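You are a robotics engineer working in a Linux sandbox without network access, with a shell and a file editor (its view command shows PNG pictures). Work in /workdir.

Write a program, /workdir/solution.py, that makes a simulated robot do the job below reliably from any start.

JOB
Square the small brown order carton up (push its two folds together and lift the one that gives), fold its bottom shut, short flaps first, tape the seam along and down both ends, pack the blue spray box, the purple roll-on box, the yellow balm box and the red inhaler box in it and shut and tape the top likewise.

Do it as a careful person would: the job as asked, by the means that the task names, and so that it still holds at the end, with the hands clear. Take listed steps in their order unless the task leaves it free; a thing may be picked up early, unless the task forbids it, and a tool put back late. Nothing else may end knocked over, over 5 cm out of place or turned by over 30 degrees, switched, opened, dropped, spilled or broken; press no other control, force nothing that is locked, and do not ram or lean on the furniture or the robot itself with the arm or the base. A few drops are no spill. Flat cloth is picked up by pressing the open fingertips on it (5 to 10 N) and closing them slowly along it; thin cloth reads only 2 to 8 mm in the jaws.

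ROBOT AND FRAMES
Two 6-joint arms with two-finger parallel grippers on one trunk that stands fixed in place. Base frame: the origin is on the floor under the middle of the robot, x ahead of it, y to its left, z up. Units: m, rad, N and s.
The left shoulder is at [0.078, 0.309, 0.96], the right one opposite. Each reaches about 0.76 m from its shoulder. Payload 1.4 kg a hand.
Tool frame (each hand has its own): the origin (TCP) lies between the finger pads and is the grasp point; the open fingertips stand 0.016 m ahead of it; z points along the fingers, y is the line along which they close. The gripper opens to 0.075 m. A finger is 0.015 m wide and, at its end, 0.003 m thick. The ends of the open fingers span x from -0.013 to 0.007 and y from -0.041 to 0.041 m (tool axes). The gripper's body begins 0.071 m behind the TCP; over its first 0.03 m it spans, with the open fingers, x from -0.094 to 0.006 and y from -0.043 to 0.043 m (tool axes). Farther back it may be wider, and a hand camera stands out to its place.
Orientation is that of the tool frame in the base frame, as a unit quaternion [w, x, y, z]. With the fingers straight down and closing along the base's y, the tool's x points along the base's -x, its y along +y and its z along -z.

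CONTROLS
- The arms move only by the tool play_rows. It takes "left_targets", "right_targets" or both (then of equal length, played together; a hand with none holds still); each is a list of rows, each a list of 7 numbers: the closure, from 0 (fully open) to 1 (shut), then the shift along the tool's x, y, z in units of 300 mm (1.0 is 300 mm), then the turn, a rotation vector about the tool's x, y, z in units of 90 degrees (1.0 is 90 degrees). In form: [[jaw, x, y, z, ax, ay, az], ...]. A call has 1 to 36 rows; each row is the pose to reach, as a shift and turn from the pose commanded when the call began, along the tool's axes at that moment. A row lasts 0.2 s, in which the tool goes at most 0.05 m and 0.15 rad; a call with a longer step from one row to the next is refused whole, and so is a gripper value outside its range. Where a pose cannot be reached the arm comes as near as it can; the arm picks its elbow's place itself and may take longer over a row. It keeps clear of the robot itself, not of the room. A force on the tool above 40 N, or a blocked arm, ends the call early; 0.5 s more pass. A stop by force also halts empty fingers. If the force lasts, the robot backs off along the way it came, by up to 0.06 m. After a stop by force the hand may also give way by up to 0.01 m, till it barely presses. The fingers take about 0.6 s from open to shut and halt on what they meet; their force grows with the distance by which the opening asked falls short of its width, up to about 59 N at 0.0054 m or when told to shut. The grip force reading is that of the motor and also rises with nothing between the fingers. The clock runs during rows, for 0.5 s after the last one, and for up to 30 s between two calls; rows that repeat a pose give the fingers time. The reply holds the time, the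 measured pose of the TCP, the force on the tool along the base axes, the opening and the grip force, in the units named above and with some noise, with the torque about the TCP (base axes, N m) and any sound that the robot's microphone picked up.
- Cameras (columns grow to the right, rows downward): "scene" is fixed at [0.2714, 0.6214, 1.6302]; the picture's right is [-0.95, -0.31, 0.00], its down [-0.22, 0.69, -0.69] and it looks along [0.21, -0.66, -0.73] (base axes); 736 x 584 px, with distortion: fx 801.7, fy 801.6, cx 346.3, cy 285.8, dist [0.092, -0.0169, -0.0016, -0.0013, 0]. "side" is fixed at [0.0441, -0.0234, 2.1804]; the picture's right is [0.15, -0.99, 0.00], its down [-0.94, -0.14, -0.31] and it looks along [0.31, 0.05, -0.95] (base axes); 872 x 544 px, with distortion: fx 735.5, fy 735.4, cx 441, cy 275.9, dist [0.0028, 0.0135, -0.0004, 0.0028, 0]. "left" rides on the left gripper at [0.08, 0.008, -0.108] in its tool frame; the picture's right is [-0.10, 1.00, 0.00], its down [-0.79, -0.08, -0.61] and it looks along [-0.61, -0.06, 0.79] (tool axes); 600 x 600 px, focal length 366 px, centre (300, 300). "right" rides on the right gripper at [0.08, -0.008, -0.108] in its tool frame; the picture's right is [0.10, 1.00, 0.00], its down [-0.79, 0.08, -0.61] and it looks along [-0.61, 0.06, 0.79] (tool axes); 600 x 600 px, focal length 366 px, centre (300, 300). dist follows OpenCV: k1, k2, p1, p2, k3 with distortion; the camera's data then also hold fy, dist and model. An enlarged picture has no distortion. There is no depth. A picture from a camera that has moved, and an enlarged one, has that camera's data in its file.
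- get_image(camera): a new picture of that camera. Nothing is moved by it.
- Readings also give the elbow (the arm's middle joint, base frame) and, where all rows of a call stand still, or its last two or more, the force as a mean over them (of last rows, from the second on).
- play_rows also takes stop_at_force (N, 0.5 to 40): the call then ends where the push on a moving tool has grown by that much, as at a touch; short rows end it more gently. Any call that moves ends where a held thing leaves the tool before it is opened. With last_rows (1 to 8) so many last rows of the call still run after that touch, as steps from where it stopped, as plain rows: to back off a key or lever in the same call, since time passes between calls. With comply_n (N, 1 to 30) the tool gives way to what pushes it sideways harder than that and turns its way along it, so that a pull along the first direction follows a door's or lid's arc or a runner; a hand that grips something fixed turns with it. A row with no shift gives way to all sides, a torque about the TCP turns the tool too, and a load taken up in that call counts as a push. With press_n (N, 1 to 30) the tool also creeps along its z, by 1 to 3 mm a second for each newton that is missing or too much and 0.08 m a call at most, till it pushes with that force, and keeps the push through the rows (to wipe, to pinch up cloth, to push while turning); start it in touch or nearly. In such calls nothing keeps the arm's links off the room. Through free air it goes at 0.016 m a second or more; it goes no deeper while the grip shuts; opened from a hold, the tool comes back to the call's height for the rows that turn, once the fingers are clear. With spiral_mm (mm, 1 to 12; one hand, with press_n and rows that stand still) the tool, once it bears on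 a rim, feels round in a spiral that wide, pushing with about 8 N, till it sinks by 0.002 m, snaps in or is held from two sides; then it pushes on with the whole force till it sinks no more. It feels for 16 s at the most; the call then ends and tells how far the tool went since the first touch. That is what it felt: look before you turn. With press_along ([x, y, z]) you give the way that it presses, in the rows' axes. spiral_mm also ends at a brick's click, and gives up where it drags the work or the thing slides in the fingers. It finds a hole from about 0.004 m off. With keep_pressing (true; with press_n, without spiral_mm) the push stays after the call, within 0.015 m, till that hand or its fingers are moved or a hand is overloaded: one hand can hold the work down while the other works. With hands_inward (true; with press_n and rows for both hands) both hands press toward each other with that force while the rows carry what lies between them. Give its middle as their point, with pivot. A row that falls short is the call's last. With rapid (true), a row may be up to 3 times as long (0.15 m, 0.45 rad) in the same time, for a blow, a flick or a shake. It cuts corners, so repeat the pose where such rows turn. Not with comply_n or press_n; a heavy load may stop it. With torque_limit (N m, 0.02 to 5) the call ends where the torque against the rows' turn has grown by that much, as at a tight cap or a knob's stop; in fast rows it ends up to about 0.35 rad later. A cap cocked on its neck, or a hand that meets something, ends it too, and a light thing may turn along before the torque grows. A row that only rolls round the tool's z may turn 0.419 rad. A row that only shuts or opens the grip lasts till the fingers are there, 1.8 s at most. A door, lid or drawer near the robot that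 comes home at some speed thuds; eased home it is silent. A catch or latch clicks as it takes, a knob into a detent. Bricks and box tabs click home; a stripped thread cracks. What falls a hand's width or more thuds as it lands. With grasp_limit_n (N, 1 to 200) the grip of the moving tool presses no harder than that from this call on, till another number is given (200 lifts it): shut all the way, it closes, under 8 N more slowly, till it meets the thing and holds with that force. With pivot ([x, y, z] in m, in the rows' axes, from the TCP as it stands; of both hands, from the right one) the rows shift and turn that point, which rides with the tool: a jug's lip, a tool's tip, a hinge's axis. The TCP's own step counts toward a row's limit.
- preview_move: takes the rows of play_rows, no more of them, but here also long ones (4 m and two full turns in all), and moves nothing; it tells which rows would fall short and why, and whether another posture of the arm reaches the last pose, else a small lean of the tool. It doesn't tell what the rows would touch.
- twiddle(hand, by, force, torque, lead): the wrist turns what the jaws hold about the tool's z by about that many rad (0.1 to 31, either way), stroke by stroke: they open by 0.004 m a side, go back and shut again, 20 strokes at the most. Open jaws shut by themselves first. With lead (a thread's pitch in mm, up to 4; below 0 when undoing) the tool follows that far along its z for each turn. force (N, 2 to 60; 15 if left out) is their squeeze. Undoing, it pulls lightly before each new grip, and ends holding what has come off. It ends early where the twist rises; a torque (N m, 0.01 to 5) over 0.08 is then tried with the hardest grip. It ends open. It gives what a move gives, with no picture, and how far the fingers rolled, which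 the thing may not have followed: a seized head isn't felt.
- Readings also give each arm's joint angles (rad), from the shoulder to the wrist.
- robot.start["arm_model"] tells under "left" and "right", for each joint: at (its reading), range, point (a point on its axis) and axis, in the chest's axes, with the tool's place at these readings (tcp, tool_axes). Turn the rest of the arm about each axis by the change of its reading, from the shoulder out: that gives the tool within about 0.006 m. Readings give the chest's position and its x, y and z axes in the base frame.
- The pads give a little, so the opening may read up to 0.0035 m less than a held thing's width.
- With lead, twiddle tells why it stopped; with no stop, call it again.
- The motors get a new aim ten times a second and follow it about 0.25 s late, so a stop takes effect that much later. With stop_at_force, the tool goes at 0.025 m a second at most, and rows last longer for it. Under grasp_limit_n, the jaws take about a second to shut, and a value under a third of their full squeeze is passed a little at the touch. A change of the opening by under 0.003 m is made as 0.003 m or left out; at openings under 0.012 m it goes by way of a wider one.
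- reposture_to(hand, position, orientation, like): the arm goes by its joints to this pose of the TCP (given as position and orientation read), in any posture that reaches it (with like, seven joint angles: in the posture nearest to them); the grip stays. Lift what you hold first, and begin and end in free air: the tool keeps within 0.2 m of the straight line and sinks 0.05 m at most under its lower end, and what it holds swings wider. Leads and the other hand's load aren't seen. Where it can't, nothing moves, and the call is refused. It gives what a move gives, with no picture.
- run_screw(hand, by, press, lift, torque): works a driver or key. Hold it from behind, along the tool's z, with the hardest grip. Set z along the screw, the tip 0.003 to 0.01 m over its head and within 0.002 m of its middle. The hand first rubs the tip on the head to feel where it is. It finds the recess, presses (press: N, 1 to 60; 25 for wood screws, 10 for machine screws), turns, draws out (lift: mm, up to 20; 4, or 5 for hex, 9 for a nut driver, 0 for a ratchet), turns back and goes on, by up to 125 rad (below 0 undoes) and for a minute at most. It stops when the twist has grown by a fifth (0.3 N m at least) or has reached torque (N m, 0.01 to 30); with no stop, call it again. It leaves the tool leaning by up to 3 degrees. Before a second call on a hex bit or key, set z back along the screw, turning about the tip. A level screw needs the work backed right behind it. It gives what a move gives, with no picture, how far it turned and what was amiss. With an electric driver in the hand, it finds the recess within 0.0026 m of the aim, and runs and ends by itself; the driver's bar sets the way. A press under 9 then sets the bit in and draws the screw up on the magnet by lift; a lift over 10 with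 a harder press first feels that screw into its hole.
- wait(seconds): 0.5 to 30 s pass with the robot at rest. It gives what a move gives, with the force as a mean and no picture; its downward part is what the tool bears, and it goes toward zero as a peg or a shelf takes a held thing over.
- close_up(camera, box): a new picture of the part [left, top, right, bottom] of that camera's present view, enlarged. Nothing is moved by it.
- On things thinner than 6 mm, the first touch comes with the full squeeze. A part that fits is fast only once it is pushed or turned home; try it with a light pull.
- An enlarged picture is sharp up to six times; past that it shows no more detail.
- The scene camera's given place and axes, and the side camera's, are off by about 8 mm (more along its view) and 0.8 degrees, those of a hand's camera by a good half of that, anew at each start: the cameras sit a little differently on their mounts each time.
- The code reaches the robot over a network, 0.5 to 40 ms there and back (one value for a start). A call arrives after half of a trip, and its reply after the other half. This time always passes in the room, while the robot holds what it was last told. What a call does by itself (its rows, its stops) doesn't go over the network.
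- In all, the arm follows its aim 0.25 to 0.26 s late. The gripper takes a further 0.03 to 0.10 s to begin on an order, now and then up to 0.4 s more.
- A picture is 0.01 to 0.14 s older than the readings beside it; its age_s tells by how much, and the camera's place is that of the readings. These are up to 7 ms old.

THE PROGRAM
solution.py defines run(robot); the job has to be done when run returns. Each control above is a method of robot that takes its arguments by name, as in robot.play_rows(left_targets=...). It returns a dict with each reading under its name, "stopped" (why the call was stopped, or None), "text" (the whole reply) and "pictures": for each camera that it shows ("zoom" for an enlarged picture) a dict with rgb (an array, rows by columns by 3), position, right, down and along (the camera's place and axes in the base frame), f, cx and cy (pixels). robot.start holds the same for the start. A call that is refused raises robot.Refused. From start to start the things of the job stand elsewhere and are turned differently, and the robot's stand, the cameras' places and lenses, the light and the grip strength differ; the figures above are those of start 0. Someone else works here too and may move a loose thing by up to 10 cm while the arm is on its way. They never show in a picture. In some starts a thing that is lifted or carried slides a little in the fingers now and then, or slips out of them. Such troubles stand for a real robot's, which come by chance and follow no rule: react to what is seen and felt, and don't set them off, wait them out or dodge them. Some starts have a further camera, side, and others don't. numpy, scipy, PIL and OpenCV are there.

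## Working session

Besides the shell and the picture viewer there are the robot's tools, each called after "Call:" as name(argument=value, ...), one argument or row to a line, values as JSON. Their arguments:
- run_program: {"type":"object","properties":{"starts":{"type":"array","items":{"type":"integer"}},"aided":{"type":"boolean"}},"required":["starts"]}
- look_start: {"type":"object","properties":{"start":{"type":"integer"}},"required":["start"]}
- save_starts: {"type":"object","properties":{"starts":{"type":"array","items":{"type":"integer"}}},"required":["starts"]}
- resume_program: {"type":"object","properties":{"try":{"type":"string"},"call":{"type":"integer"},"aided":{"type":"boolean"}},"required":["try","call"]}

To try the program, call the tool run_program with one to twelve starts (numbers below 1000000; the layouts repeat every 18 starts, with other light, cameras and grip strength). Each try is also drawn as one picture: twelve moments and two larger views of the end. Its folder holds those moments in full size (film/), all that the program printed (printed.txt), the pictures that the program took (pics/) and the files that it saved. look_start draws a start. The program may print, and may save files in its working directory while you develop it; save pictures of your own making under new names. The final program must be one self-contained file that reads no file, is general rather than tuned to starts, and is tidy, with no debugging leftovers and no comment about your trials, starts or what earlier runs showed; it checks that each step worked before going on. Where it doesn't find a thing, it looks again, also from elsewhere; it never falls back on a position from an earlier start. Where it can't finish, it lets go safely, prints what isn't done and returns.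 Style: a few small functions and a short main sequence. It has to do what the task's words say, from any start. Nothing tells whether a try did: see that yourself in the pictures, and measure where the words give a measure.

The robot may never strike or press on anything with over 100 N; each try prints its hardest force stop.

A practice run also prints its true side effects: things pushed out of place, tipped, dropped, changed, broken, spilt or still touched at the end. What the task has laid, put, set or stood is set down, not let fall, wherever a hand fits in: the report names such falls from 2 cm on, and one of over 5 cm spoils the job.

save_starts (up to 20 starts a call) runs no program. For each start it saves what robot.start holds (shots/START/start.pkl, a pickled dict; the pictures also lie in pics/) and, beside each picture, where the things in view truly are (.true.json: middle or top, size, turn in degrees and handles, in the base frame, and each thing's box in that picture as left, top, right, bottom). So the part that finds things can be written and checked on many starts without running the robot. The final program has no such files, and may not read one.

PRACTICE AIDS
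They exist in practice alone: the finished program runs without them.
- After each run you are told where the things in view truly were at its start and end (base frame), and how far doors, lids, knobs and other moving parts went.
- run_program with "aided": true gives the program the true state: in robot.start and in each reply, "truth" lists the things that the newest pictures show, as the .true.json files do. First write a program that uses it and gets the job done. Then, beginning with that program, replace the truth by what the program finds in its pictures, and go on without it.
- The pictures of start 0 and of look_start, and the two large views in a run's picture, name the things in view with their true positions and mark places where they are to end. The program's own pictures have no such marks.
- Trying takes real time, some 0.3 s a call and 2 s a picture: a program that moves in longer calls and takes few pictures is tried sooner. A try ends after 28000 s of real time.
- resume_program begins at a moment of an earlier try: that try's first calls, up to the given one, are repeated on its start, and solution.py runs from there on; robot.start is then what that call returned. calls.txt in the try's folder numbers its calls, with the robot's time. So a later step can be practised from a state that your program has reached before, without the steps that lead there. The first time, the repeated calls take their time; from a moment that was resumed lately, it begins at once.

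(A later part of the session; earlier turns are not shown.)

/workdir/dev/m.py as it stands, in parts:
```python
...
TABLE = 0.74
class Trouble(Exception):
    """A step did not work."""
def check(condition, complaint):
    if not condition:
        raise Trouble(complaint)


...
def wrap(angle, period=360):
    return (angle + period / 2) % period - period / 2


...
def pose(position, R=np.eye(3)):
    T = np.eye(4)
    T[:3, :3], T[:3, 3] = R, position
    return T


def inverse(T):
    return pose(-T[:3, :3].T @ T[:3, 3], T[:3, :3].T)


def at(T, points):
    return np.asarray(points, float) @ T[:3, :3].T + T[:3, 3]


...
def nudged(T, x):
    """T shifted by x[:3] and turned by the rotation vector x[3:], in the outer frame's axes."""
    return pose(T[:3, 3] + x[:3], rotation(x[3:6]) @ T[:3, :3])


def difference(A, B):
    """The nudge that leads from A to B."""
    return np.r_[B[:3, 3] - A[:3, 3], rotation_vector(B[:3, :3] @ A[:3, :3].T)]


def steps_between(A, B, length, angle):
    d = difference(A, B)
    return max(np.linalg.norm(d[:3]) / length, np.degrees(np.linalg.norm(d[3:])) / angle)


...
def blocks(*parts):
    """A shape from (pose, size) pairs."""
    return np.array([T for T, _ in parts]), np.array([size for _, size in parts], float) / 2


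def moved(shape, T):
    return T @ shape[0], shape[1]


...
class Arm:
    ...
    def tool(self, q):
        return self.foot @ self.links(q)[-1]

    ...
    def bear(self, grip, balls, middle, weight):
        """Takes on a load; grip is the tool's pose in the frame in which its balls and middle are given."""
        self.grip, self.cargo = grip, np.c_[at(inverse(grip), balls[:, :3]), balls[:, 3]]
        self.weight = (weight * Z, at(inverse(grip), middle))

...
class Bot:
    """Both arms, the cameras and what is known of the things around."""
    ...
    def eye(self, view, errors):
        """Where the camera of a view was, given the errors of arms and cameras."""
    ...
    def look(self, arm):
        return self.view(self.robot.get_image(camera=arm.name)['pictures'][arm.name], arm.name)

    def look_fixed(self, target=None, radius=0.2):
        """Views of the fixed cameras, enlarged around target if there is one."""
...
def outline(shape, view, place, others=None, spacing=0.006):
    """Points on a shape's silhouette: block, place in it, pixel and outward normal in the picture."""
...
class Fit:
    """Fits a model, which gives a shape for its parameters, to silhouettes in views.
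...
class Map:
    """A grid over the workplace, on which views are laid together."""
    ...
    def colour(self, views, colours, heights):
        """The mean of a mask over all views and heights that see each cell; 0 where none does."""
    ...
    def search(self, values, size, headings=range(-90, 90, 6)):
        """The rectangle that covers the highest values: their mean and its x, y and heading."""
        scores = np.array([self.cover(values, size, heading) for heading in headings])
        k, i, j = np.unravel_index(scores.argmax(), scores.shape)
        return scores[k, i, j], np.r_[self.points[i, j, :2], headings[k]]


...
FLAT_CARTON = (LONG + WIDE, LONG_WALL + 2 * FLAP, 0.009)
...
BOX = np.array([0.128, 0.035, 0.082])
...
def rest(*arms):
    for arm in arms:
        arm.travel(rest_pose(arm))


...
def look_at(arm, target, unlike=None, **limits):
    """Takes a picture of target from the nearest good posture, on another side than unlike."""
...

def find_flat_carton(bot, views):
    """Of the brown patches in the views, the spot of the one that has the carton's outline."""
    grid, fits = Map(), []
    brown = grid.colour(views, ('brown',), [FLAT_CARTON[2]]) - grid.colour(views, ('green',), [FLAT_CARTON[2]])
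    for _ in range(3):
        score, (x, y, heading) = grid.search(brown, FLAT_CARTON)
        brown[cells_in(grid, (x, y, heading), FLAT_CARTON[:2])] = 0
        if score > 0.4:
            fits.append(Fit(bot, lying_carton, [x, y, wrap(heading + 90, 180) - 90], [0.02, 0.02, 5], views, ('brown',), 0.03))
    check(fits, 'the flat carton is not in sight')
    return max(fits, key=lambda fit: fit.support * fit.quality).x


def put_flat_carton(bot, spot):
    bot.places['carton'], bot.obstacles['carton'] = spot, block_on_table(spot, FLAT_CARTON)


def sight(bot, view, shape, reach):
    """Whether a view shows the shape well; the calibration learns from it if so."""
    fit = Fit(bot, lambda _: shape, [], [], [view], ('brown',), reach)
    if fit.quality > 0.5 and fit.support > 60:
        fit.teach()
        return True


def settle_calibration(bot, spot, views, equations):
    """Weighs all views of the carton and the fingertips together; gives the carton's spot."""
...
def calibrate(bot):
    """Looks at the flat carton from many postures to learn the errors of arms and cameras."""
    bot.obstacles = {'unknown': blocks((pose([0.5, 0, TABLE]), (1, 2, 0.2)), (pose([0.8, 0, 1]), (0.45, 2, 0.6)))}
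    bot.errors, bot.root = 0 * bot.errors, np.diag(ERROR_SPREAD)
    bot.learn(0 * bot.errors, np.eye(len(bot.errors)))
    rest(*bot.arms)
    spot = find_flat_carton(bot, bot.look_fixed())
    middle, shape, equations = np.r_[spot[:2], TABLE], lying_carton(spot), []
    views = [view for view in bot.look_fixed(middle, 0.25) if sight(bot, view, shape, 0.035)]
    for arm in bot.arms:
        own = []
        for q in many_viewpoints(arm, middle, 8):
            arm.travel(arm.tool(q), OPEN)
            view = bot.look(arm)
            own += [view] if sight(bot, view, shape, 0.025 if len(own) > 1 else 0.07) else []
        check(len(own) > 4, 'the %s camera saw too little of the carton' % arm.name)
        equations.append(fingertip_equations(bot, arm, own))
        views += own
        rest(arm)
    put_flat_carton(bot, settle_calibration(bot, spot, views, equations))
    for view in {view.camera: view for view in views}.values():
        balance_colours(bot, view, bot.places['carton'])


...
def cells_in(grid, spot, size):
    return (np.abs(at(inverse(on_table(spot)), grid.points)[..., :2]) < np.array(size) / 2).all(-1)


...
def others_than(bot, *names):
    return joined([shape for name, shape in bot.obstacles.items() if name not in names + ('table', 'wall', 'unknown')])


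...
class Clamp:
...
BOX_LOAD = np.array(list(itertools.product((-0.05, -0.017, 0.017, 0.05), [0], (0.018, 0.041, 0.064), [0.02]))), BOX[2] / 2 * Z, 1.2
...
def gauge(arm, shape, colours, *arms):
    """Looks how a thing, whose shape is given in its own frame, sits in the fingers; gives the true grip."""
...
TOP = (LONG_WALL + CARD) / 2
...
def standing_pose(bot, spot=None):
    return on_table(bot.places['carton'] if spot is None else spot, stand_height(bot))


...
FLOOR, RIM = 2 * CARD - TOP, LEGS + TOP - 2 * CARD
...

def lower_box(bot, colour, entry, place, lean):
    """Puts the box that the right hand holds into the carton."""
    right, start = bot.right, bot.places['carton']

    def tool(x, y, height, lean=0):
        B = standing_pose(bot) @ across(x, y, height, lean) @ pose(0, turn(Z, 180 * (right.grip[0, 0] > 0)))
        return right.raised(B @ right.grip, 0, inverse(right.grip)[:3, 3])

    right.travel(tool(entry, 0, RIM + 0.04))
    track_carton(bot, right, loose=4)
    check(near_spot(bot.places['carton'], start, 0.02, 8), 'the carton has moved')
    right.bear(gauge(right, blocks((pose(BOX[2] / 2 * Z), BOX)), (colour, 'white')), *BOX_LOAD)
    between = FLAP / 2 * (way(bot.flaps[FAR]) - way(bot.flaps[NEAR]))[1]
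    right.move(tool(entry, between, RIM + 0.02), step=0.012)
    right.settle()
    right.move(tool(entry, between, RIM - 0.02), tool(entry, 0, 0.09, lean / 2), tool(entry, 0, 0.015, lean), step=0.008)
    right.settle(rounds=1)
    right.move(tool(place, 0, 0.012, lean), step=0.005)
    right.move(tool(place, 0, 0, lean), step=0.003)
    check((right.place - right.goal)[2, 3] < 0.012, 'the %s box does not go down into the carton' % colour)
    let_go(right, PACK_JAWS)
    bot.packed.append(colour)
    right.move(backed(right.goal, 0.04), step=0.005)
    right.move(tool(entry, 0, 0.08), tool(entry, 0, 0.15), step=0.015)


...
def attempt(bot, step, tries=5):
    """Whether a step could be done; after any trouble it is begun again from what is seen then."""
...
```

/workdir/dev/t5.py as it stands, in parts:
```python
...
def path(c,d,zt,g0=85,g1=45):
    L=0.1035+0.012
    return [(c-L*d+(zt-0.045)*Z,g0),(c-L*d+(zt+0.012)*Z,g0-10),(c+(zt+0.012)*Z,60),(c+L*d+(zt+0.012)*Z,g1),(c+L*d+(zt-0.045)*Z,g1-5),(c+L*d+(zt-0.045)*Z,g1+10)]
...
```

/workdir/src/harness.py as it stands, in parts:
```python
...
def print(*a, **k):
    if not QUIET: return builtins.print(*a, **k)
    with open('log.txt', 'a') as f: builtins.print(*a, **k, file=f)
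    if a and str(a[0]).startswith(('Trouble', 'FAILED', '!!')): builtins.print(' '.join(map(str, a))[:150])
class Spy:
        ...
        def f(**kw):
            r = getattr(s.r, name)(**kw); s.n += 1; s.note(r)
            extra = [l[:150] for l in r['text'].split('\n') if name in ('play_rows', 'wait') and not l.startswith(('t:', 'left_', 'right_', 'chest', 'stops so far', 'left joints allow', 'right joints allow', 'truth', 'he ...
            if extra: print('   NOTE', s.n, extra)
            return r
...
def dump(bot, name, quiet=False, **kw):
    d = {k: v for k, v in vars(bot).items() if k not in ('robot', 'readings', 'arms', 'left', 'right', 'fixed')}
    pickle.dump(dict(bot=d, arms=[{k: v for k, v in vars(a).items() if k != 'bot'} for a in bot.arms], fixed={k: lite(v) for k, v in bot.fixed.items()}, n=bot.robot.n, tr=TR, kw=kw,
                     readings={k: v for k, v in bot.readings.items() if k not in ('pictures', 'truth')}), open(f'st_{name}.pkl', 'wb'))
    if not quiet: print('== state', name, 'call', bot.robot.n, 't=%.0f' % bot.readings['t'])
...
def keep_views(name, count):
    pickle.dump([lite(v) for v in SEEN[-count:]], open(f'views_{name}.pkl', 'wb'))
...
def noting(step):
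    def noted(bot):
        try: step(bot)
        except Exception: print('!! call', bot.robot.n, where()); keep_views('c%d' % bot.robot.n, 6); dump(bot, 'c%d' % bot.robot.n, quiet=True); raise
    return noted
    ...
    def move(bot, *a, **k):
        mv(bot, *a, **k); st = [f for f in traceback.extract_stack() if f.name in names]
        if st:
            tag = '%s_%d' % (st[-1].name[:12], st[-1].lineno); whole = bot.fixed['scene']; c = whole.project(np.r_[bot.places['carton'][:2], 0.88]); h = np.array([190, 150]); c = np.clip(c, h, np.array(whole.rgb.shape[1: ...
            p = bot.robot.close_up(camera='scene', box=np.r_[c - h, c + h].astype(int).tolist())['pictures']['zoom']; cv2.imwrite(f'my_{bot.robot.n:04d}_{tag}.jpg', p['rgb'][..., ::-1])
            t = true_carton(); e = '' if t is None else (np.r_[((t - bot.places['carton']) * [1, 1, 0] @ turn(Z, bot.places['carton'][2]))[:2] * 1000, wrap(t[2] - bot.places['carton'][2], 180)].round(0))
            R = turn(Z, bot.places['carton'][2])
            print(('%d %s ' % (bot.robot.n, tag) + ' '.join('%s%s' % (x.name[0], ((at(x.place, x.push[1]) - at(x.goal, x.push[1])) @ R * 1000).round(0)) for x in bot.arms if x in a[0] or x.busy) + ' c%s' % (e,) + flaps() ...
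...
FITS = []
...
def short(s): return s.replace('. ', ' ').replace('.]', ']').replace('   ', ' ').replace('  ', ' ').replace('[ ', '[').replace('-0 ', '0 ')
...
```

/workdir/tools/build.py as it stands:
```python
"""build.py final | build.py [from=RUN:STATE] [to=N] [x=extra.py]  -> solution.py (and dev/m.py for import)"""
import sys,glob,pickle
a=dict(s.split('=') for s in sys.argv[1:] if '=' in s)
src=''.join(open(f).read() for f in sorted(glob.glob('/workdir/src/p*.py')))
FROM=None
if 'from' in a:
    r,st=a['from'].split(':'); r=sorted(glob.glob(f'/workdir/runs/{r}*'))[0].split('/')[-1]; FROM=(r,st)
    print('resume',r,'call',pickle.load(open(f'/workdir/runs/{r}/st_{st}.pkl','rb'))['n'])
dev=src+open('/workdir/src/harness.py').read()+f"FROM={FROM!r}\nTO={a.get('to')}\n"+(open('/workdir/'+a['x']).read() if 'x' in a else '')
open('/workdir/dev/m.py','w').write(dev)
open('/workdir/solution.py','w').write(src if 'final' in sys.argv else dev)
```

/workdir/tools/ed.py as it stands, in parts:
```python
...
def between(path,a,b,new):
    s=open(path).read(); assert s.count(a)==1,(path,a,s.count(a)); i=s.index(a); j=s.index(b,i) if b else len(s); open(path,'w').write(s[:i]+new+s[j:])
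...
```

```bash
cd /workdir && sed -n '275,366p' src/p5*.py; cat src/harness.py | sed -n 1,215p | head -230
```

```text
def box_grips(choices, depth):
    return np.array([tip_at([offset * np.cos(np.radians(flip)), 0, BOX[2] - depth], facing(flip, 90 - lean))
                     for flip, offset, lean in choices])


def carry_grip(arm, colour, *spots):
    """The best grip on a standing box that serves at all spots: its score, pose and opening."""
    choices = list(itertools.product((0, 180), (0, -0.02, 0.02), (0, 10, -10, 20, 30, 40, 48)))
    grips, found = box_grips(choices, 0.03), []
    options = np.array([on_table(spot, lift) for spot in spots for lift in (0, 0.04)]) @ grips[:, None]
    costs = np.array([0.05 * abs(offset) + 4e-5 * abs(lean) for _, offset, lean in choices])
    for opening in (0.06, 0.048):
        scores = np.minimum(arm.rate(options, ignore=(colour,), opening=opening), 0.008)
        best = (scores - costs - (scores < 0.001)).argmax()
        found.append((scores[best], grips[best], opening))
    return max(found, key=lambda grip: grip[0] + grip[2] / 4)


def pick_box(bot, arm, colour, grip, opening, lift):
    """Grips and lifts a standing box; false if it is not where it was."""
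    start = bot.places[colour]
    hover(arm, on_table(start) @ grip, opening)
    track_box(bot, colour, arm)
    if bot.flat[colour] or not near_spot(bot.places[colour], start, 0.01, 6):
        return False
    bot.places[colour][2] = start[2] + wrap(bot.places[colour][2] - start[2], 180)
    T = on_table(bot.places[colour]) @ grip
    arm.travel(arm.raised(T, 0.045))
    arm.settle()
    arm.move(T, step=0.008)
    arm.settle(rounds=1)
    arm.set_jaws(0, grasp_limit_n=30)
    arm.opening = 0
    check(abs(arm.reading('opening') - 0.034) < 0.005, 'the %s box was not gripped' % colour)
    del bot.obstacles[colour]
    arm.held = colour
    arm.bear(grip, *BOX_LOAD)
    arm.move(arm.raised(T, 0.03), arm.raised(T, lift), step=0.015)
    return True


def gauge(arm, shape, colours, *arms):
    """Looks how a thing, whose shape is given in its own frame, sits in the fingers; gives the true grip."""
    bot, T = arm.bot, arm.place

    def placed(x):
        return T @ nudged(np.eye(4), x) @ inverse(arm.grip)

    views = [bot.look(other) for other in (arm, *arms)] + bot.look_fixed(at(T, arm.weight[1]), 0.22)
    fit = Fit(bot, lambda x: moved(shape, placed(x)), np.zeros(6), [0.008, 0.002, 0.005, 0.02, 0.1, 0.02], views, colours, 0.015,
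              others_than(bot))
    check(fit.support > 40, 'what the %s hand holds is not clearly seen' % arm.name)
    return inverse(placed(fit.x)) @ T


def let_go(arm, opening):
    arm.weight, arm.cargo, arm.held = (0 * Z, TIP), arm.cargo[:0], None
    arm.move()
    arm.set_jaws(opening)


def set_box_down(bot, arm, goal, opening):
    colour, T = arm.held, on_table(goal) @ arm.grip
    arm.travel(arm.raised(T, 0.1))
    arm.move(arm.raised(T, 0.03), shifted(T, 0.01 * Z), step=0.015)
    arm.settle()
    arm.move(shifted(T, -0.002 * Z), step=0.003)
    let_go(arm, opening)
    put_box(bot, colour, goal, False)
    arm.move(arm.raised(T, 0.04), arm.raised(T, 0.09), step=0.015)
    track_box(bot, colour, arm)


def carry_box(bot, arm, colour, goal, grip, opening):
    if pick_box(bot, arm, colour, grip, opening, 0.1):
        set_box_down(bot, arm, goal, opening)


def carry_to_any(bot, arm, colour, goals, then=None, margin=0.025):
    """The first goal to which the arm can carry a box, and from which then could take it."""
    start = bot.places[colour]
    if carry_grip(arm, colour, start)[0] < 0.001:
        return None
    gap, inside = footing(bot, goals, BOX, (colour,))
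    elsewhere = [not near_spot(spot, start, 0.025, 15) for spot in goals]
    for spot in np.array(goals)[(gap > margin) & (inside > 0.05) & elsewhere][:40]:
        if then is None or carry_grip(then, colour, spot)[0] > 0.007:
            for goal in (spot, spot + [0, 0, 180]):
                score, grip, opening = carry_grip(arm, colour, start, goal)
                if score > 0.001:
                    return arm, colour, goal, grip, opening



# ======================= development harness =======================
import pickle, time, traceback, sys, os
np.set_printoptions(precision=3, suppress=True, linewidth=200)
TR, NOW, SEEN = {}, {}, []
import builtins
QUIET = False
def print(*a, **k):
    if not QUIET: return builtins.print(*a, **k)
    with open('log.txt', 'a') as f: builtins.print(*a, **k, file=f)
    if a and str(a[0]).startswith(('Trouble', 'FAILED', '!!')): builtins.print(' '.join(map(str, a))[:150])
class Spy:
    def __init__(s, robot, n=0): s.r, s.n, s.start, s.Refused = robot, n, robot.start, robot.Refused; s.note(robot.start)
    def note(s, r):
        if r.get('truth'):
            NOW.clear(); NOW.update({t['name'].replace('small brown order ', '').replace('carton ', ''): t for t in r['truth']}); TR.update(NOW)
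    def __getattr__(s, name):
        def f(**kw):
            r = getattr(s.r, name)(**kw); s.n += 1; s.note(r)
            extra = [l[:150] for l in r['text'].split('\n') if name in ('play_rows', 'wait') and not l.startswith(('t:', 'left_', 'right_', 'chest', 'stops so far', 'left joints allow', 'right joints allow', 'truth', 'heard: rip'))]
            if extra: print('   NOTE', s.n, extra)
            return r
        return f
def lite(v):
    v = pickle.loads(pickle.dumps(vars(v))); v['masks'] = {}; v['rgb'] = v['rgb'].clip(0, 255).round().astype(np.uint8); return v
def unlite(d):
    v = View.__new__(View); vars(v).update(d); v.rgb = v.rgb.astype(np.float32); return v
def dump(bot, name, quiet=False, **kw):
    d = {k: v for k, v in vars(bot).items() if k not in ('robot', 'readings', 'arms', 'left', 'right', 'fixed')}
    pickle.dump(dict(bot=d, arms=[{k: v for k, v in vars(a).items() if k != 'bot'} for a in bot.arms], fixed={k: lite(v) for k, v in bot.fixed.items()}, n=bot.robot.n, tr=TR, kw=kw,
                     readings={k: v for k, v in bot.readings.items() if k not in ('pictures', 'truth')}), open(f'st_{name}.pkl', 'wb'))
    if not quiet: print('== state', name, 'call', bot.robot.n, 't=%.0f' % bot.readings['t'])
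def restore(robot, path):
    d = pickle.load(open(path, 'rb')); bot = Bot.__new__(Bot); vars(bot).update(d['bot']); TR.update(d['tr']); bot.robot = Spy(robot, d['n']) if robot else None; bot.readings = d['readings']
    bot.arms = bot.left, bot.right = Arm.__new__(Arm), Arm.__new__(Arm)
    for a, s in zip(bot.arms, d['arms']): vars(a).update({'held': None, **s}); a.bot = bot
    bot.fixed = {k: unlite(v) for k, v in d['fixed'].items()}; bot.kw = d['kw']
    for k, v in dict(squeezes={}, lying=True, upright=False, packed=[], seams=int(d['bot'].get('upright', 0))).items(): vars(bot).setdefault(k, v)
    if 'grip' in vars(bot): bot.right.grip = bot.grip
    return bot
def overlay(view, shape, place=None, col=(255, 0, 0), im=None):
    im = view.rgb[..., ::-1].clip(0, 255).astype(np.uint8).copy() if im is None else im
    for p in outline(shape, view, view.place if place is None else place, None, 0.004)[2]: cv2.circle(im, (int(round(p[0])), int(round(p[1]))), 1, col, -1)
    return im
def flaps():
    c = NOW.get('carton', {})
    return 'T %s yaw %s tilt %s ' % (c.get('centre'), c.get('yaw'), c.get('tilt')) + ' '.join('%s%.0f' % (''.join(w[0] for w in k.split()), v['now']) for k, v in sorted(NOW.items()) if 'now' in v and abs(v['now']) > 2.5 and k != 'back wall')
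def show(bot, tag='', arms=None):
    print(bot.robot.n, tag, ' | '.join('%s e%s%s F%s op%.1f' % (a.name[0], (d[:3] * 1000).round(0), np.degrees(d[3:]).round(0), a.reading('contact_force').round(0), a.reading('opening') * 1000) for a in arms or bot.arms for d in [difference(a.goal, a.place)]).replace('. ', ' ').replace('.]', ']').replace('  ', ' '))
def snap(bot, tag, target, radius=0.18, save=True):
    views = bot.look_fixed(np.asarray(target), radius); show(bot, tag); print('     ', flaps())
    if save:
        for v in views: cv2.imwrite(f'my_{bot.robot.n:04d}_{tag}_{v.camera}.jpg', v.rgb[..., ::-1].clip(0, 255).astype(np.uint8))
_view = Bot.view
def _logged(self, *a):
    v = _view(self, *a); SEEN.append(v); v.n = self.robot.n; v.truth = dict(NOW); del SEEN[:-20]; return v
Bot.view = _logged
def keep_views(name, count):
    pickle.dump([lite(v) for v in SEEN[-count:]], open(f'views_{name}.pkl', 'wb'))
AFTER = {}
def where(): return ' '.join(f'{f.name}:{f.lineno}' for f in traceback.extract_tb(sys.exc_info()[2]) if f.name not in ('h', 'g', 'check', 'noted', 'move'))
def noting(step):
    def noted(bot):
        try: step(bot)
        except Exception: print('!! call', bot.robot.n, where()); keep_views('c%d' % bot.robot.n, 6); dump(bot, 'c%d' % bot.robot.n, quiet=True); raise
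    return noted
free_hands, take_stock = noting(free_hands), noting(take_stock)
TRIES = 3
def run(robot):
    global BOT
    first = 0
    if FROM: bot = restore(robot, '/workdir/runs/%s/st_%s.pkl' % FROM); first = int(FROM[1]) if FROM[1].isdigit() else len(STEPS)
    else: bot = Bot(Spy(robot))
    BOT = bot
    if FROM:
        off = [np.linalg.norm(a.reading('position') - robot.start[a.name + '_position']) for a in bot.arms]
        if max(off) > 0.002:
            print('!! replay diverged', np.round(off, 3)); bot.readings = robot.start
            for a in bot.arms: a.restart(); a.confirm()
    try:
        for k, (name, step) in list(enumerate(STEPS))[first:TO]:
            t, c = time.time(), time.process_time(); check(attempt(bot, noting(step), TRIES), 'gave up')
            if step.__name__ in AFTER: AFTER[step.__name__](bot)
            dump(bot, str(k + 1), quiet=True); print('== %d %s: call %d t=%.0f real %.0f cpu %.0f' % (k + 1, name, bot.robot.n, bot.readings['t'], time.time() - t, time.process_time() - c))
        if 'extra' in globals(): extra(bot)
        elif k == len(STEPS) - 1: free_hands(bot)
    except Exception:
        print('FAILED at call', bot.robot.n, where(), repr(sys.exc_info()[1])[:300]); keep_views('fail', 10); dump(bot, 'fail')
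def _cal(bot):
    k = TR.get('carton')
    if k: print('  carton err', (bot.places['carton'] - np.r_[(np.array(k['centre']) + 0.075 * way(k['yaw']))[:2], k['yaw']]) * [1000, 1000, 1])
    print('  fixed', list(bot.fixed), 'offs', *[np.degrees(a.offsets).round(1) for a in bot.arms])
def truth_errors(bot):
    for name, t in TR.items():
        key = 'gun' if name == 'red tape gun' else name.split()[0]
        if key in bot.places and ('box' in name or key in ('gun', 'leaflet')):
            e = bot.places[key] - np.r_[t['centre'][:2], t['yaw']]; print('  %s[%.0f %.0f %.0f]' % (key, e[0] * 1000, e[1] * 1000, wrap(e[2], 90)), '' if key not in bot.flat or bot.flat[key] == (t['centre'][2] < 0.77) else 'WRONG-FLAT', end='')
    print()
def _sur(bot):
    keep_views('survey', 8); print('  table', spot_of(bot.table)); truth_errors(bot)
def _cal0(bot): keep_views('cal',20); _cal(bot)
AFTER.update(calibrate=_cal0, survey=_sur)

def logged(name):
    f = globals()[name]
    def g(bot, *a, **k):
        t = time.time(); r = f(bot, *a, **k); c = next((x for x in a if isinstance(x, str)), None)
        print(' ', bot.robot.n, name, *[x.name for x in a if isinstance(x, Arm)], c, c and bot.places[c], c and 'flat' * bot.flat[c], '%.0fs' % (time.time() - t)); dump(bot, 'c%d' % bot.robot.n, quiet=True); return r
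    globals()[name] = g
for _n in ('carry_box', 'slide_box', 'tumble'): logged(_n)
AFTER.update(shift_carton_aside=_cal, store_boxes=truth_errors)

def after(name, f):
    g = globals()[name]
    def h(*a, **k):
        r = g(*a, **k); f(*a, **k); return r
    h.__name__ = name; globals()[name] = h
def _ly(bot, *a):
    k = NOW.get('carton') or TR.get('carton'); w = NOW.get('left wall') or NOW.get('right wall') or {}
    if k: print('  %d lying: fold %.1f (true %s) err' % (bot.robot.n, bot.fold, w.get('now')), ((spot_of(front_wall(bot)) - np.r_[k['centre'][:2], k['yaw']]) * [1000, 1000, 1]).round(0), 'at', bot.places['carton'])
after('track_lying_carton', _ly)

def true_carton():
    w = [NOW.get(k) for k in ('carton', 'back wall')]
    if all(w): return np.r_[np.mean([k['centre'] for k in w], 0)[:2], w[0]['yaw']]
def _st(bot, *a, **k):
    t = true_carton()
    print('  %d carton' % bot.robot.n, bot.places['carton'], 'fold %.0f' % bot.fold, bot.flaps.round(0), t is not None and 'err %s' % (np.r_[(bot.places['carton'] - t)[:2] * 1000, wrap(bot.places['carton'][2] - t[2], 180)].round(0)), flaps().split('tilt')[1], 'q %.2f' % LASTFIT[0].quality, LASTFIT[0].hits)
after('track_carton', _st)
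LASTFIT = [None]
def _acc(bot, fit):
    LASTFIT[0] = fit
    if fit.quality < 0.64: keep_views('q%d' % bot.robot.n, len(fit.views)); dump(bot, 'q%d' % bot.robot.n, quiet=True, x=fit.x, q=fit.quality)
after('accept_carton', _acc)

def watch(*names):
    """a picture and a line after each move made by these functions"""
    mv = Bot.move
    def move(bot, *a, **k):
        mv(bot, *a, **k); st = [f for f in traceback.extract_stack() if f.name in names]
        if st:
            tag = '%s_%d' % (st[-1].name[:12], st[-1].lineno); whole = bot.fixed['scene']; c = whole.project(np.r_[bot.places['carton'][:2], 0.88]); h = np.array([190, 150]); c = np.clip(c, h, np.array(whole.rgb.shape[1::-1]) - h)
            p = bot.robot.close_up(camera='scene', box=np.r_[c - h, c + h].astype(int).tolist())['pictures']['zoom']; cv2.imwrite(f'my_{bot.robot.n:04d}_{tag}.jpg', p['rgb'][..., ::-1])
            t = true_carton(); e = '' if t is None else (np.r_[((t - bot.places['carton']) * [1, 1, 0] @ turn(Z, bot.places['carton'][2]))[:2] * 1000, wrap(t[2] - bot.places['carton'][2], 180)].round(0))
            R = turn(Z, bot.places['carton'][2])
            print(('%d %s ' % (bot.robot.n, tag) + ' '.join('%s%s' % (x.name[0], ((at(x.place, x.push[1]) - at(x.goal, x.push[1])) @ R * 1000).round(0)) for x in bot.arms if x in a[0] or x.busy) + ' c%s' % (e,) + flaps().split('tilt')[1] + (true_roller(bot) + felt(bot).split('res')[0] if len(bot.right.cargo) == len(GUN_BALLS) else '')).replace('. ', ' ').replace('.]', ']').replace('  ', ' ').replace('[ ', '[').replace('-0 ', '0 '))
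    Bot.move = move

def true_roller(bot):
    t = NOW.get('red tape gun'); K = standing_pose(bot)
    if not t: return ''
    c, h = at(inverse(K), t['centre']), at(inverse(K), t['handles'][0]); e = h - c
    g = np.arctan2(e[2], e[0]) + np.radians(10.9); side = e[1] / np.linalg.norm(e)
    p = c + 0.1415 * np.array([-np.cos(g), -side, -np.sin(g)]) + 0.0505 * np.array([np.sin(g), 0, -np.cos(g)])
    own = at(inverse(K) @ bot.right.place @ inverse(bot.right.grip), ROLLER)
    return ' roller true%s own%s g%.0f' % (((p - CREST * Z) * 1000).round(0), ((own - CREST * Z) * 1000).round(0), np.degrees(g))
def _gauge(bot):
    d = difference(WORK_GRIP, bot.right.grip); print('  %d gauge' % bot.robot.n, (d[:3] * 1000).round(0), np.degrees(d[3:]).round(1), true_roller(bot))
after('gauge_gun', _gauge)
FITS = []
_fi = Fit.__init__
def _fi2(s, *a, **k): _fi(s, *a, **k); FITS.append((round(s.quality, 2), s.support, *(np.r_[s.doubt, 0, 0, 0][:3] * [1000, 1000, 1]).round(1).tolist())); del FITS[:-2]
Fit.__init__ = _fi2
def _gun(bot, *a):
    t = NOW.get('red tape gun')
    if t: print('  %d gun at' % bot.robot.n, bot.places['gun'], 'err', ((bot.places['gun'] - np.r_[t['centre'][:2], t['yaw']]) * [1000, 1000, 1]).round(0), *FITS)
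after('track_gun', _gun)
def mark(name): after(name, lambda bot, *a, **k: dump(bot, 'c%d' % bot.robot.n))
def felt(bot):
    """force on the roller (carton frame) from the joints' deflection, and what it leaves unexplained"""
    a = bot.right; q = a.joints; K = standing_pose(bot); T = a.place; R = T[:3, :3]; J = a.jacobian(q)
    own = Arm.__new__(Arm); vars(own).update(vars(a)); own.foot = np.eye(4)
    told = own.solve(a.command)[0]; tau = (told - np.delete(a.reading('joint angles'), 2) + DROOP - a.lead) * STIFFNESS
    f, p = a.weight; tau = tau - J.T @ np.r_[f, np.cross(R @ p, f)]
    r = R @ at(inverse(bot.right.grip), ROLLER); A = np.column_stack([J.T @ np.r_[e, np.cross(r, e)] for e in K[:3, :3].T]); w = 1 / (FRICTION * STIFFNESS)
    F = np.linalg.lstsq(A * w[:, None], tau * w, rcond=None)[0]
    G = inverse(K) @ T @ inverse(bot.right.grip)
    return ' F%s res%s tilt%.0f trim%s' % (F.round(1), ((tau - A @ F) * w).round(0), np.degrees(np.arctan2(-G[2, 0], -G[0, 0])), (a.trim * 100).round(0))
def felt_tip(a, R0=np.eye(3)):
    """force that a hand puts on its push point, from the joints' deflection"""
    q = a.joints; T = a.place; R = T[:3, :3]; J = a.jacobian(q)
    own = Arm.__new__(Arm); vars(own).update(vars(a)); own.foot = np.eye(4)
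    tau = (own.solve(a.command)[0] - np.delete(a.reading('joint angles'), 2) + DROOP - a.lead) * STIFFNESS
    f, p = a.weight; tau = tau - J.T @ np.r_[f, np.cross(R @ p, f)]
    r = R @ a.push[1]; A = np.column_stack([J.T @ np.r_[e, np.cross(r, e)] for e in R0.T]); w = 1 / (FRICTION * STIFFNESS)
    return np.linalg.lstsq(A * w[:, None], tau * w, rcond=None)[0].round(1)
def true_frame(bot):
    bot.robot.get_image(camera='scene'); w = dict(NOW)
    loc = {'carton': (0, 1), 'back wall': (0, -1), 'left wall': (1, 0), 'right wall': (-1, 0)}
    if 'side' in bot.fixed and sum(k in w for k in loc) < 3: bot.robot.get_image(camera='side'); w.update(NOW)
    have = [k for k in loc if k in w]
    if len(have) < 3: return None
    P = np.array([w[k]['centre'] for k in have]); Q = np.array([[loc[k][0] * 0.10175, loc[k][1] * 0.07675, 0] for k in have])
    R = Rotation.align_vectors(P - P.mean(0), Q - Q.mean(0))[0].as_matrix()
    return pose(P.mean(0) - R @ Q.mean(0), R)
def short(s): return s.replace('. ', ' ').replace('.]', ']').replace('   ', ' ').replace('  ', ' ').replace('[ ', '[').replace('-0 ', '0 ')
def report(bot, tag):
    K = true_frame(bot)
    if K is None: print(bot.robot.n, tag, 'no frame'); return
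    print(short('%d %s roll%.0f yaw%.0f z%.0f ' % (bot.robot.n, tag, np.degrees(np.arctan2(K[2, 1], K[2, 2])), heading_of(K[:3, 0]), 1000 * (K[2, 3] - TABLE)) + ' '.join('%s%s F%s' % (a.name[0], (at(inverse(K) @ a.place, TIP) * 1000).round(0), felt_tip(a, turn(Z, heading_of(K[:3, 0])))) for a in bot.arms)))

_tc, CONTRASTS = tape_contrast, []
def tape_contrast(view, T):
    CONTRASTS.append(_tc(view, T)); return CONTRASTS[-1]
_ct = check_tape
def check_tape(bot):
    CONTRASTS.clear(); dump(bot, 'c%d' % bot.robot.n, quiet=True)
    try: _ct(bot)
    finally:
        if CONTRASTS: print('  %d tape' % bot.robot.n, len(CONTRASTS) // 11, (np.reshape(CONTRASTS, (-1, 11)).max(0) * 100).astype(int))
        for v in SEEN[-2 - len(bot.fixed):][:2]: cv2.imwrite('my_tape%d_%s.jpg' % (bot.seams, v.camera), v.rgb[..., ::-1].clip(0, 255).astype(np.uint8))
def _fc(bot): print('  %d found carton' % bot.robot.n, bot.places['carton'], 'lying' * bot.lying, 'fold %.0f' % bot.fold, bot.flaps.round(0), flaps())
after('find_carton', _fc)
mark('tape_far_half'); mark('fold_flaps'); mark('lower_box')
```

```bash
cd /workdir && cat src/p1*.py | sed -n 1,149p | grep -n "^def " ; sed -n '/^def difference/,/^def /p;/^def steps_between/,/^def /p;/^def nudged/,/^def /p' src/p1*.py; grep -n "gauge(" src/*.py; grep -n "locate(" src/*.py; grep -n BOX_LOAD src/*.py | head -3; tail -22 runs/136_start18/log.txt | cut -c1-200
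```

```text
24:def check(condition, complaint):
31:def unit(v):
35:def wrap(angle, period=360):
39:def way(heading):
43:def heading_of(v):
47:def rotation(vector):
51:def rotation_vector(R):
55:def turn(axis, angle):
59:def pose(position, R=np.eye(3)):
65:def inverse(T):
69:def at(T, points):
73:def shifted(T, shift):
77:def turned(T, axis, angle, about):
82:def nudged(T, x):
87:def difference(A, B):
92:def steps_between(A, B, length, angle):
97:def line(A, B, count):
102:def pointing(z, y):
109:def facing(heading, pitch, roll=0):
114:def blocks(*parts):
119:def moved(shape, T):
123:def joined(shapes):
127:def within(shape, points):
133:def gap_to_shape(balls, shape):
139:def gap_to_balls(balls, others):
145:def chain(first, last, count):
def nudged(T, x):
    """T shifted by x[:3] and turned by the rotation vector x[3:], in the outer frame's axes."""
    return pose(T[:3, 3] + x[:3], rotation(x[3:6]) @ T[:3, :3])


def difference(A, B):
def difference(A, B):
    """The nudge that leads from A to B."""
    return np.r_[B[:3, 3] - A[:3, 3], rotation_vector(B[:3, :3] @ A[:3, :3].T)]


def steps_between(A, B, length, angle):
def steps_between(A, B, length, angle):
    d = difference(A, B)
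    return max(np.linalg.norm(d[:3]) / length, np.degrees(np.linalg.norm(d[3:])) / angle)


def line(A, B, count):
src/harness.py:158:def _gauge(bot):
src/p5_boxes.py:316:def gauge(arm, shape, colours, *arms):
src/p8_tape.py:120:    bot.right.bear(gauge(bot.right, gun_shape(np.eye(4)), ('orange', 'red'), bot.left), *GUN_LOAD)
src/p8b_pack.py:100:    right.bear(gauge(right, blocks((pose(BOX[2] / 2 * Z), BOX)), (colour, 'white')), *BOX_LOAD)
src/p3_vision.py:240:def locate(views, colours, size, grid=None, headings=range(-90, 90, 6)):
src/p6_square.py:58:        found = locate(views, CARD_AND_TAPE, size, Map(spot[:2], (0.3, 0.3)), np.arange(-180, 0, 6))[1]
src/p7_close.py:48:    found = locate(views, CARD_AND_TAPE, size, Map(spot[:2], (0.25, 0.25)), np.arange(38, 218, 6))[1]
src/p5_boxes.py:272:BOX_LOAD = np.array(list(itertools.product((-0.05, -0.017, 0.017, 0.05), [0], (0.018, 0.041, 0.064), [0.02]))), BOX[2] / 2 * Z, 1.2
src/p5_boxes.py:311:    arm.bear(grip, *BOX_LOAD)
src/p8b_pack.py:100:    right.bear(gauge(right, blocks((pose(BOX[2] / 2 * Z), BOX)), (colour, 'white')), *BOX_LOAD)
  835 carton [  0.477  -0.1   132.045] fold 90 [-2. -0.  0.  0.] err [-6. -5.  0.]  90 bbf90 lbf90 lw90 rbf90 rw90 q 0.68 [157, 90]
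== state c849 call 849 t=1461
== 9 pack the boxes: call 851 t=1463 real 162 cpu 27
!! call 855 shut_and_tape:2390 fold_flaps:2156 drag_carton:1984 approach:1893 track_carton:1884
Trouble: the carton is not as it should be
  873 found carton [  0.497  -0.092 139.329]  fold 90 [-2.  0.  0. -0.] T [0.553, -0.03, 0.795] yaw -40.0 tilt 90 
  874 gun at [ 0.477 -0.464 41.782] err [-8. -3. -0.] (0.7, 65, 0.8, 1.3, 0.3) (0.7, 66, 0.8, 1.3, 0.3)
  878 carton [  0.497  -0.092 139.517] fold 90 [-2.  1.  0. -1.] err [-6. -4. -0.]  90 bbf90 fbf90 lbf90 lw90 rw90 q 0.97 [117, 77]
  893 carton [  0.476  -0.159 132.33 ] fold 86 [ 3.  0.  1. -1.] err [-10.  -1.  -1.]  90 bbf90 fbf90 ftf3 lbf90 lw90 rw90 q 0.82 [129, 77]
  898 carton [  0.479  -0.162 132.285] fold 90 [ 0. -0.  0. -1.] err [-7. -4. -1.]  90 bbf90 fbf90 lbf90 lw90 rw90 q 0.68 [50, 67, 98]
  916 carton [  0.479  -0.162 132.108] fold 89 [ 1. 95.  0. 96.] err [-7. -4. -1.]  90 bbf90 fbf90 lbf90 ltf95 lw90 rtf95 rw90 q 0.89 [98, 89]
!! call 938 shut_and_tape:2390 fold_flaps:2161 press_near_flap:2137 roll_long_flap:2080 approach:1893 track_carton:1884
Trouble: the carton is not as it should be
  957 found carton [  0.444  -0.189 113.211]  fold 90 [30. 87. -1. 87.] T [0.522, -0.156, 0.795] yaw -66.0 tilt 90 
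  961 gun at [ 0.478 -0.462 42.54 ] err [-7. -1.  1.] (0.79, 173, 0.8, 1.2, 0.3) (0.77, 169, 0.8, 1.2, 0.3)
  976 carton [  0.47   -0.174 131.301] fold 90 [28. 87. -1. 87.] err [-7. -4. -1.]  90 ftf29 lbf90 ltf84 lw90 rbf90 rtf85 rw90 q 0.85 [127, 113, 99]
  979 carton [  0.471  -0.173 131.179] fold 90 [29. 87. -2. 84.] err [-7. -3. -1.]  90 ftf29 lbf90 ltf84 lw90 rbf90 rtf85 rw90 q 0.82 [147, 88]
   NOTE 991 ["left hand out of reach, approached as far as the arm can: row 1 (row 1: the arm can't take that pose from this posture; short by 0.0 m and 0.122 rad)"]
!! call 998 shut_and_tape:2390 fold_flaps:2161 press_near_flap:2137 roll_long_flap:2080 approach:1893 track_carton:1884
Trouble: the carton is not as it should be
FAILED at call 998 run:2694 Trouble('gave up')
== state fail call 998 t=1715
```

```bash
cd /workdir && python3 - <<'EOF'
import sys; sys.path.insert(0,'tools'); from ed import *
between(p4, 'def find_flat_carton(bot, views):', 'def put_flat_carton', '''def find_flat_carton(bot, views):
    """Of the brown patches in the views, the spot of the one that has the carton's outline."""
    grid, fits = Map(), []
    brown = grid.colour(views, ('brown',), [FLAT_CARTON[2]]) - grid.colour(views, ('green',), [FLAT_CARTON[2]])
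    for _ in range(3):
        score, (x, y, heading) = grid.search(brown, FLAT_CARTON)
        brown[cells_in(grid, (x, y, heading), FLAT_CARTON[:2])] = 0
        if score > 0.2:
            fits.append(Fit(bot, lying_carton, [x, y, wrap(heading + 90, 180) - 90], [0.02, 0.02, 5], views, ('brown',), 0.03))
    fits = [fit for fit in fits if fit.quality > 0.5 and fit.support > 40 and (fit.doubt < [0.01, 0.01, 3]).all()]
    check(fits, 'the flat carton is not in sight')
    return max(fits, key=lambda fit: fit.support * fit.quality).x


def search_flat_carton(bot):
    """Finds the flat carton with the fixed cameras, or else with the help of the hands' cameras."""
    views = bot.look_fixed()
    for arm in bot.right, bot.left:
        with contextlib.suppress(Trouble):
            return find_flat_carton(bot, views)
        views += [look_at(arm, [0.42, -0.1 * arm.side, TABLE], distances=(0.36, 0.55), slopes=(45, 85))] + bot.look_fixed()
        rest(arm)
    return find_flat_carton(bot, views)


''')
sub(p4, "spot = find_flat_carton(bot, bot.look_fixed())", "spot = search_flat_carton(bot)")
between(p5, 'def gauge(arm, shape, colours, *arms):', 'def let_go', '''def gauge(arm, shape, colours, *arms, turns=(0,)):
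    """Looks how a thing, whose shape is given in its own frame, sits in the fingers; gives the true grip."""
    bot, T = arm.bot, arm.place

    def placed(x):
        return T @ nudged(np.eye(4), x) @ inverse(arm.grip)

    views = [bot.look(other) for other in (arm, *arms)] + bot.look_fixed(at(T, arm.weight[1]), 0.22)
    fits = [Fit(bot, lambda x: moved(shape, placed(x)), np.r_[0 * Y, np.radians(angle) * Y], [0.008, 0.002, 0.005, 0.02, 0.1, 0.02],
                views, colours, 0.015, others_than(bot)) for angle in turns]
    fit = max(fits, key=lambda fit: fit.support * fit.quality)
    check(fit.support > 40, 'what the %s hand holds is not clearly seen' % arm.name)
    return inverse(placed(fit.x)) @ T


''')
sub(pp, '''def lower_box(bot, colour, entry, place, lean):''', '''def grip_on_box(arm):
    return gauge(arm, blocks((pose(BOX[2] / 2 * Z), BOX)), (arm.held, 'white'), turns=(0, -15, 15))


def check_grip(arm):
    """A box that has caught on something has turned in the fingers."""
    grip = grip_on_box(arm)
    if steps_between(grip, arm.grip, 0.015, 7) > 1:
        arm.bear(grip, *BOX_LOAD)
        raise Trouble('the %s box has turned in the fingers' % arm.held)


def lower_box(bot, colour, entry, place, lean):''')
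sub(pp, "right.bear(gauge(right, blocks((pose(BOX[2] / 2 * Z), BOX)), (colour, 'white')), *BOX_LOAD)", "right.bear(grip_on_box(right), *BOX_LOAD)")
sub(pp, "    right.move(tool(entry, between, RIM - 0.02), tool(entry, 0, 0.09, lean / 2), tool(entry, 0, 0.015, lean), step=0.008)\n",
"""    for T in tool(entry, between, RIM - 0.025), tool(entry, 0, 0.09, lean / 2), tool(entry, 0, 0.055, lean):
        right.move(T, step=0.008)
        check_grip(right)
    right.move(tool(entry, 0, 0.015, lean), step=0.008)
""")
EOF
cat >> src/harness.py <<'EOF'
_gob = grip_on_box
def grip_on_box(arm):
    bot = arm.bot
    try: g = _gob(arm)
    finally: keep_views('g%d' % bot.robot.n, 1 + len(bot.fixed)); dump(bot, 'g%d' % bot.robot.n, quiet=True)
    d = difference(arm.grip, g); print(short('  %d grip %s %s %s %s' % (bot.robot.n, arm.held, (d[:3] * 1000).round(0), np.degrees(d[3:]).round(0), [f[:2] for f in FITS])))
    return g
EOF
sed -i 's/del FITS\[:-2\]/del FITS[:-3]/' src/harness.py
cat > x/g.py <<'EOF'
_bi = Bot.__init__
def extra(bot):
    attempt(bot, noting(pack_boxes), 3)
    v = look_at(bot.right, at(standing_pose(bot), TOP * Z), distances=(0.2, 0.4), slopes=(65, 89), margin=0.025)
    cv2.imwrite('my_in.jpg', v.rgb[..., ::-1].clip(0, 255).astype(np.uint8))
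EOF
python3 tools/build.py && python3 tools/dry.py 0 2>&1 | tail -5; python3 tools/build.py from=136_start18:c799 x=x/g.py
```

```text
t=1728 calls=659 leafletL/pick_box:1554=-1
resume 136_start18 call 799
```

Call:
resume_program(
  try="136_start18",
  call=799,
  aided=true,
)

```text
start 18: the program ran to its end; ended at 1643 s after 178 calls; force stops 0; side effects: order pack is still touched; picture: runs/148_start18/film.png
truly, at the start (base frame, m): small brown order carton middle [0.51, -0.21, 0.742], turned -100.0 degrees; blue spray box middle [0.511, 0.221, 0.781], turned 3.0 degrees; small brown order carton inside top [0.464, -0.201, 0.818], turned -100.0 degrees; purple roll-on box middle [0.575, 0.15, 0.781], turned -5.0 degrees; yellow balm box middle [0.497, 0.081, 0.781], turned 6.0 degrees; red inhaler box middle [0.504, -0.012, 0.757], turned 0.0 degrees; small brown order carton left bottom flap middle [0.428, -0.169, 0.748], turned to 0.0 degrees (shut 90.0, open 0.0); small brown order carton front bottom flap middle [0.42, -0.194, 0.742], turned to 0.0 degrees (shut 90.0, open 0.0); small brown order carton back bottom flap middle [0.393, -0.341, 0.751], turned to 0.0 degrees (shut 90.0, open 0.0); small brown order carton left wall middle [0.514, -0.185, 0.748], turned to 2.0 degrees (shut 90.0, open 0.0); small brown order carton back wall middle [0.483, -0.357, 0.751], turned to 178.0 degrees (shut 90.0, open 0.0); small brown order carton left top flap middle [0.601, -0.201, 0.748], turned to 0.0 degrees (shut 90.0, open 0.0); small brown order carton front top flap middle [0.6, -0.226, 0.742], turned to 0.0 degrees (shut 90.0, open 0.0); small brown order carton back top flap middle [0.573, -0.374, 0.751], turned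 to 0.0 degrees (shut 90.0, open 0.0)
truly, at the end (base frame, m): small brown order carton middle [0.543, -0.041, 0.795], turned -46.0 degrees; blue spray box middle [0.541, -0.146, 0.788], turned 44.0 degrees; small brown order carton inside top [0.487, -0.094, 0.748], turned -46.0 degrees; purple roll-on box middle [0.436, -0.042, 0.788], turned 42.0 degrees; yellow balm box middle [0.463, -0.073, 0.788], turned 43.0 degrees; red inhaler box middle [0.498, -0.107, 0.836], turned -136.0 degrees; small brown order carton back top flap middle [0.431, -0.147, 0.886], turned to 0.0 degrees (shut 90.0, open 0.0); small brown order carton right top flap middle [0.557, -0.168, 0.882], turned to -0.0 degrees (shut 90.0, open 0.0); small brown order carton back wall middle [0.431, -0.147, 0.795], turned to 90.0 degrees (shut 90.0, open 0.0); small brown order carton front top flap middle [0.543, -0.041, 0.886], turned to -1.3 degrees (shut 90.0, open 0.0); small brown order carton right wall middle [0.557, -0.168, 0.795], turned to 90.0 degrees (shut 90.0, open 0.0); small brown order carton left top flap middle [0.417, -0.021, 0.882], turned to 0.2 degrees (shut 90.0, open 0.0); small brown order carton back bottom flap middle [0.459, -0.121, 0.742], turned to 90.0 degrees (shut 90.0, open 0.0); small brown order carton left wall middle [0.417, -0.021, 0.795], turned to 90.0 degrees (shut 90.0, open 0.0); small brown order carton front bottom flap middle [0.515, -0.068, 0.742], turned to 90.0 degrees (shut 90.0, open 0.0); small brown order carton left bottom flap middle [0.443, -0.048, 0.745], turned to 89.7 degrees (shut 90.0, open 0.0)
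truly, parts that move: small brown order carton left bottom flap turns from 90 (shut) to 0 (open) degrees: 0 at the start, 0 to 103.6 on the way, 89.7 at the end; small brown order carton front bottom flap turns from 90 (shut) to 0 (open) degrees: 0 at the start, -1.2 to 90.3 on the way, 90 at the end; small brown order carton back bottom flap turns from 90 (shut) to 0 (open) degrees: 0 at the start, -2.1 to 90.3 on the way, 90 at the end; small brown order carton left wall turns from 90 (shut) to 0 (open) degrees: 2 at the start, 2 to 135 on the way, 90 at the end; small brown order carton back wall turns from 90 (shut) to 0 (open) degrees: 178 at the start, 45 to 178 on the way, 90 at the end; small brown order carton left top flap turns from 90 (shut) to 0 (open) degrees: 0 at the start, 0 to 0.2 on the way, 0.2 at the end; small brown order carton front top flap turns from 90 (shut) to 0 (open) degrees: 0 at the start, -2.9 to 2.4 on the way, -1.3 at the end; small brown order carton back top flap turns from 90 (shut) to 0 (open) degrees: 0 at the start, -0.2 to 1.8 on the way, 0 at the end
  820 carry_box right red [  0.544  -0.3   179.944]  17s
  835 carton [  0.477  -0.101 131.999] fold 90 [-2.  0.  0.  0.] err [-6. -5. -0.]  90 bbf90 lbf90 lw90 rbf90 rw90 q 0.69 [156, 93]
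 837 grip red [-12 0 3] [-1 2 -0] [(0.94, 105), (0.25, 27), (0.93, 104)]
 843 grip red [-1 0 -0] [0 -1 0] [(0.94, 104), (0.93, 103), (0.91, 102)]
 846 grip red [0 0 0] [0 -1 0] [(0.65, 53), (0.51, 50), (0.65, 53)]
!! call 849 pack_boxes:2570 lower_box:2532 check_grip:2509 grip_on_box:2863 grip_on_box:2504 gauge:1569
Trouble: what the right hand holds is not clearly seen
  875 found carton [  0.48   -0.098 133.451]  fold 90 [-2.  0.  1. -0.] T [0.543, -0.041, 0.795] yaw -46.0 tilt 90 bbf90 fbf90 lbf90 rbf90 rw90
  876 gun at [ 0.478 -0.464 41.756] err [-7. -3. -0.] (0.38, 185, 0.8, 1.0, 0.2) (0.65, 64, 0.8, 1.3, 0.3) (0.65, 64, 0.8, 1.3, 0.3)
  899 carton [  0.481  -0.099 133.356] fold 90 [-2.  0.  0.  0.] err [-6. -5. -1.]  90 bbf90 lbf90 lw90 rbf90 rw90 q 0.67 [153, 97]
 901 grip red [2 0 5] [0 -4 0] [(0.89, 97), (0.43, 47), (0.91, 100)]
 908 grip red [1 0 0] [0 0 0] [(0.96, 106), (0.97, 106), (0.95, 105)]
 911 grip red [-1 0 -0] [0 0 0] [(0.74, 51), (0.4, 27), (0.75, 52)]
!! call 914 pack_boxes:2570 lower_box:2532 check_grip:2509 grip_on_box:2863 grip_on_box:2504 gauge:1569
Trouble: what the right hand holds is not clearly seen
  938 found carton [  0.48   -0.096 133.375]  fold 90 [-3.  0.  1. -1.] T [0.543, -0.041, 0.795] yaw -46.0 tilt 90 
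  939 gun at [ 0.478 -0.464 41.763] err [-7. -3. -0.] (0.42, 185, 0.7, 0.8, 0.2) (0.64, 62, 0.8, 1.3, 0.3) (0.64, 62, 0.8, 1.3, 0.3)
  962 carton [  0.481  -0.099 133.326] fold 90 [-2.  0.  0.  0.] err [-6. -5. -1.]  90 bbf90 lbf90 lw90 rbf90 rw90 q 0.68 [151, 93]
 964 grip red [4 0 3] [1 -6 -0] [(0.92, 101), (0.33, 36), (0.93, 104)]
 971 grip red [0 0 -0] [0 0 0] [(0.95, 96), (0.95, 96), (0.96, 99)]
 974 grip red [0 0 0] [1 1 -0] [(0.78, 46), (0.78, 46), (0.78, 47)]
!! call 977 pack_boxes:2570 lower_box:2532 check_grip:2509 grip_on_box:2863 grip_on_box:2504 gauge:1569
Trouble: what the right hand holds is not clearly seen
FAILED at call 977 run:2730 extra:2872 look_at:963 travel:425 route:461 Trouble('there is no free way for an arm')
== state fail call 977 t=1643
```

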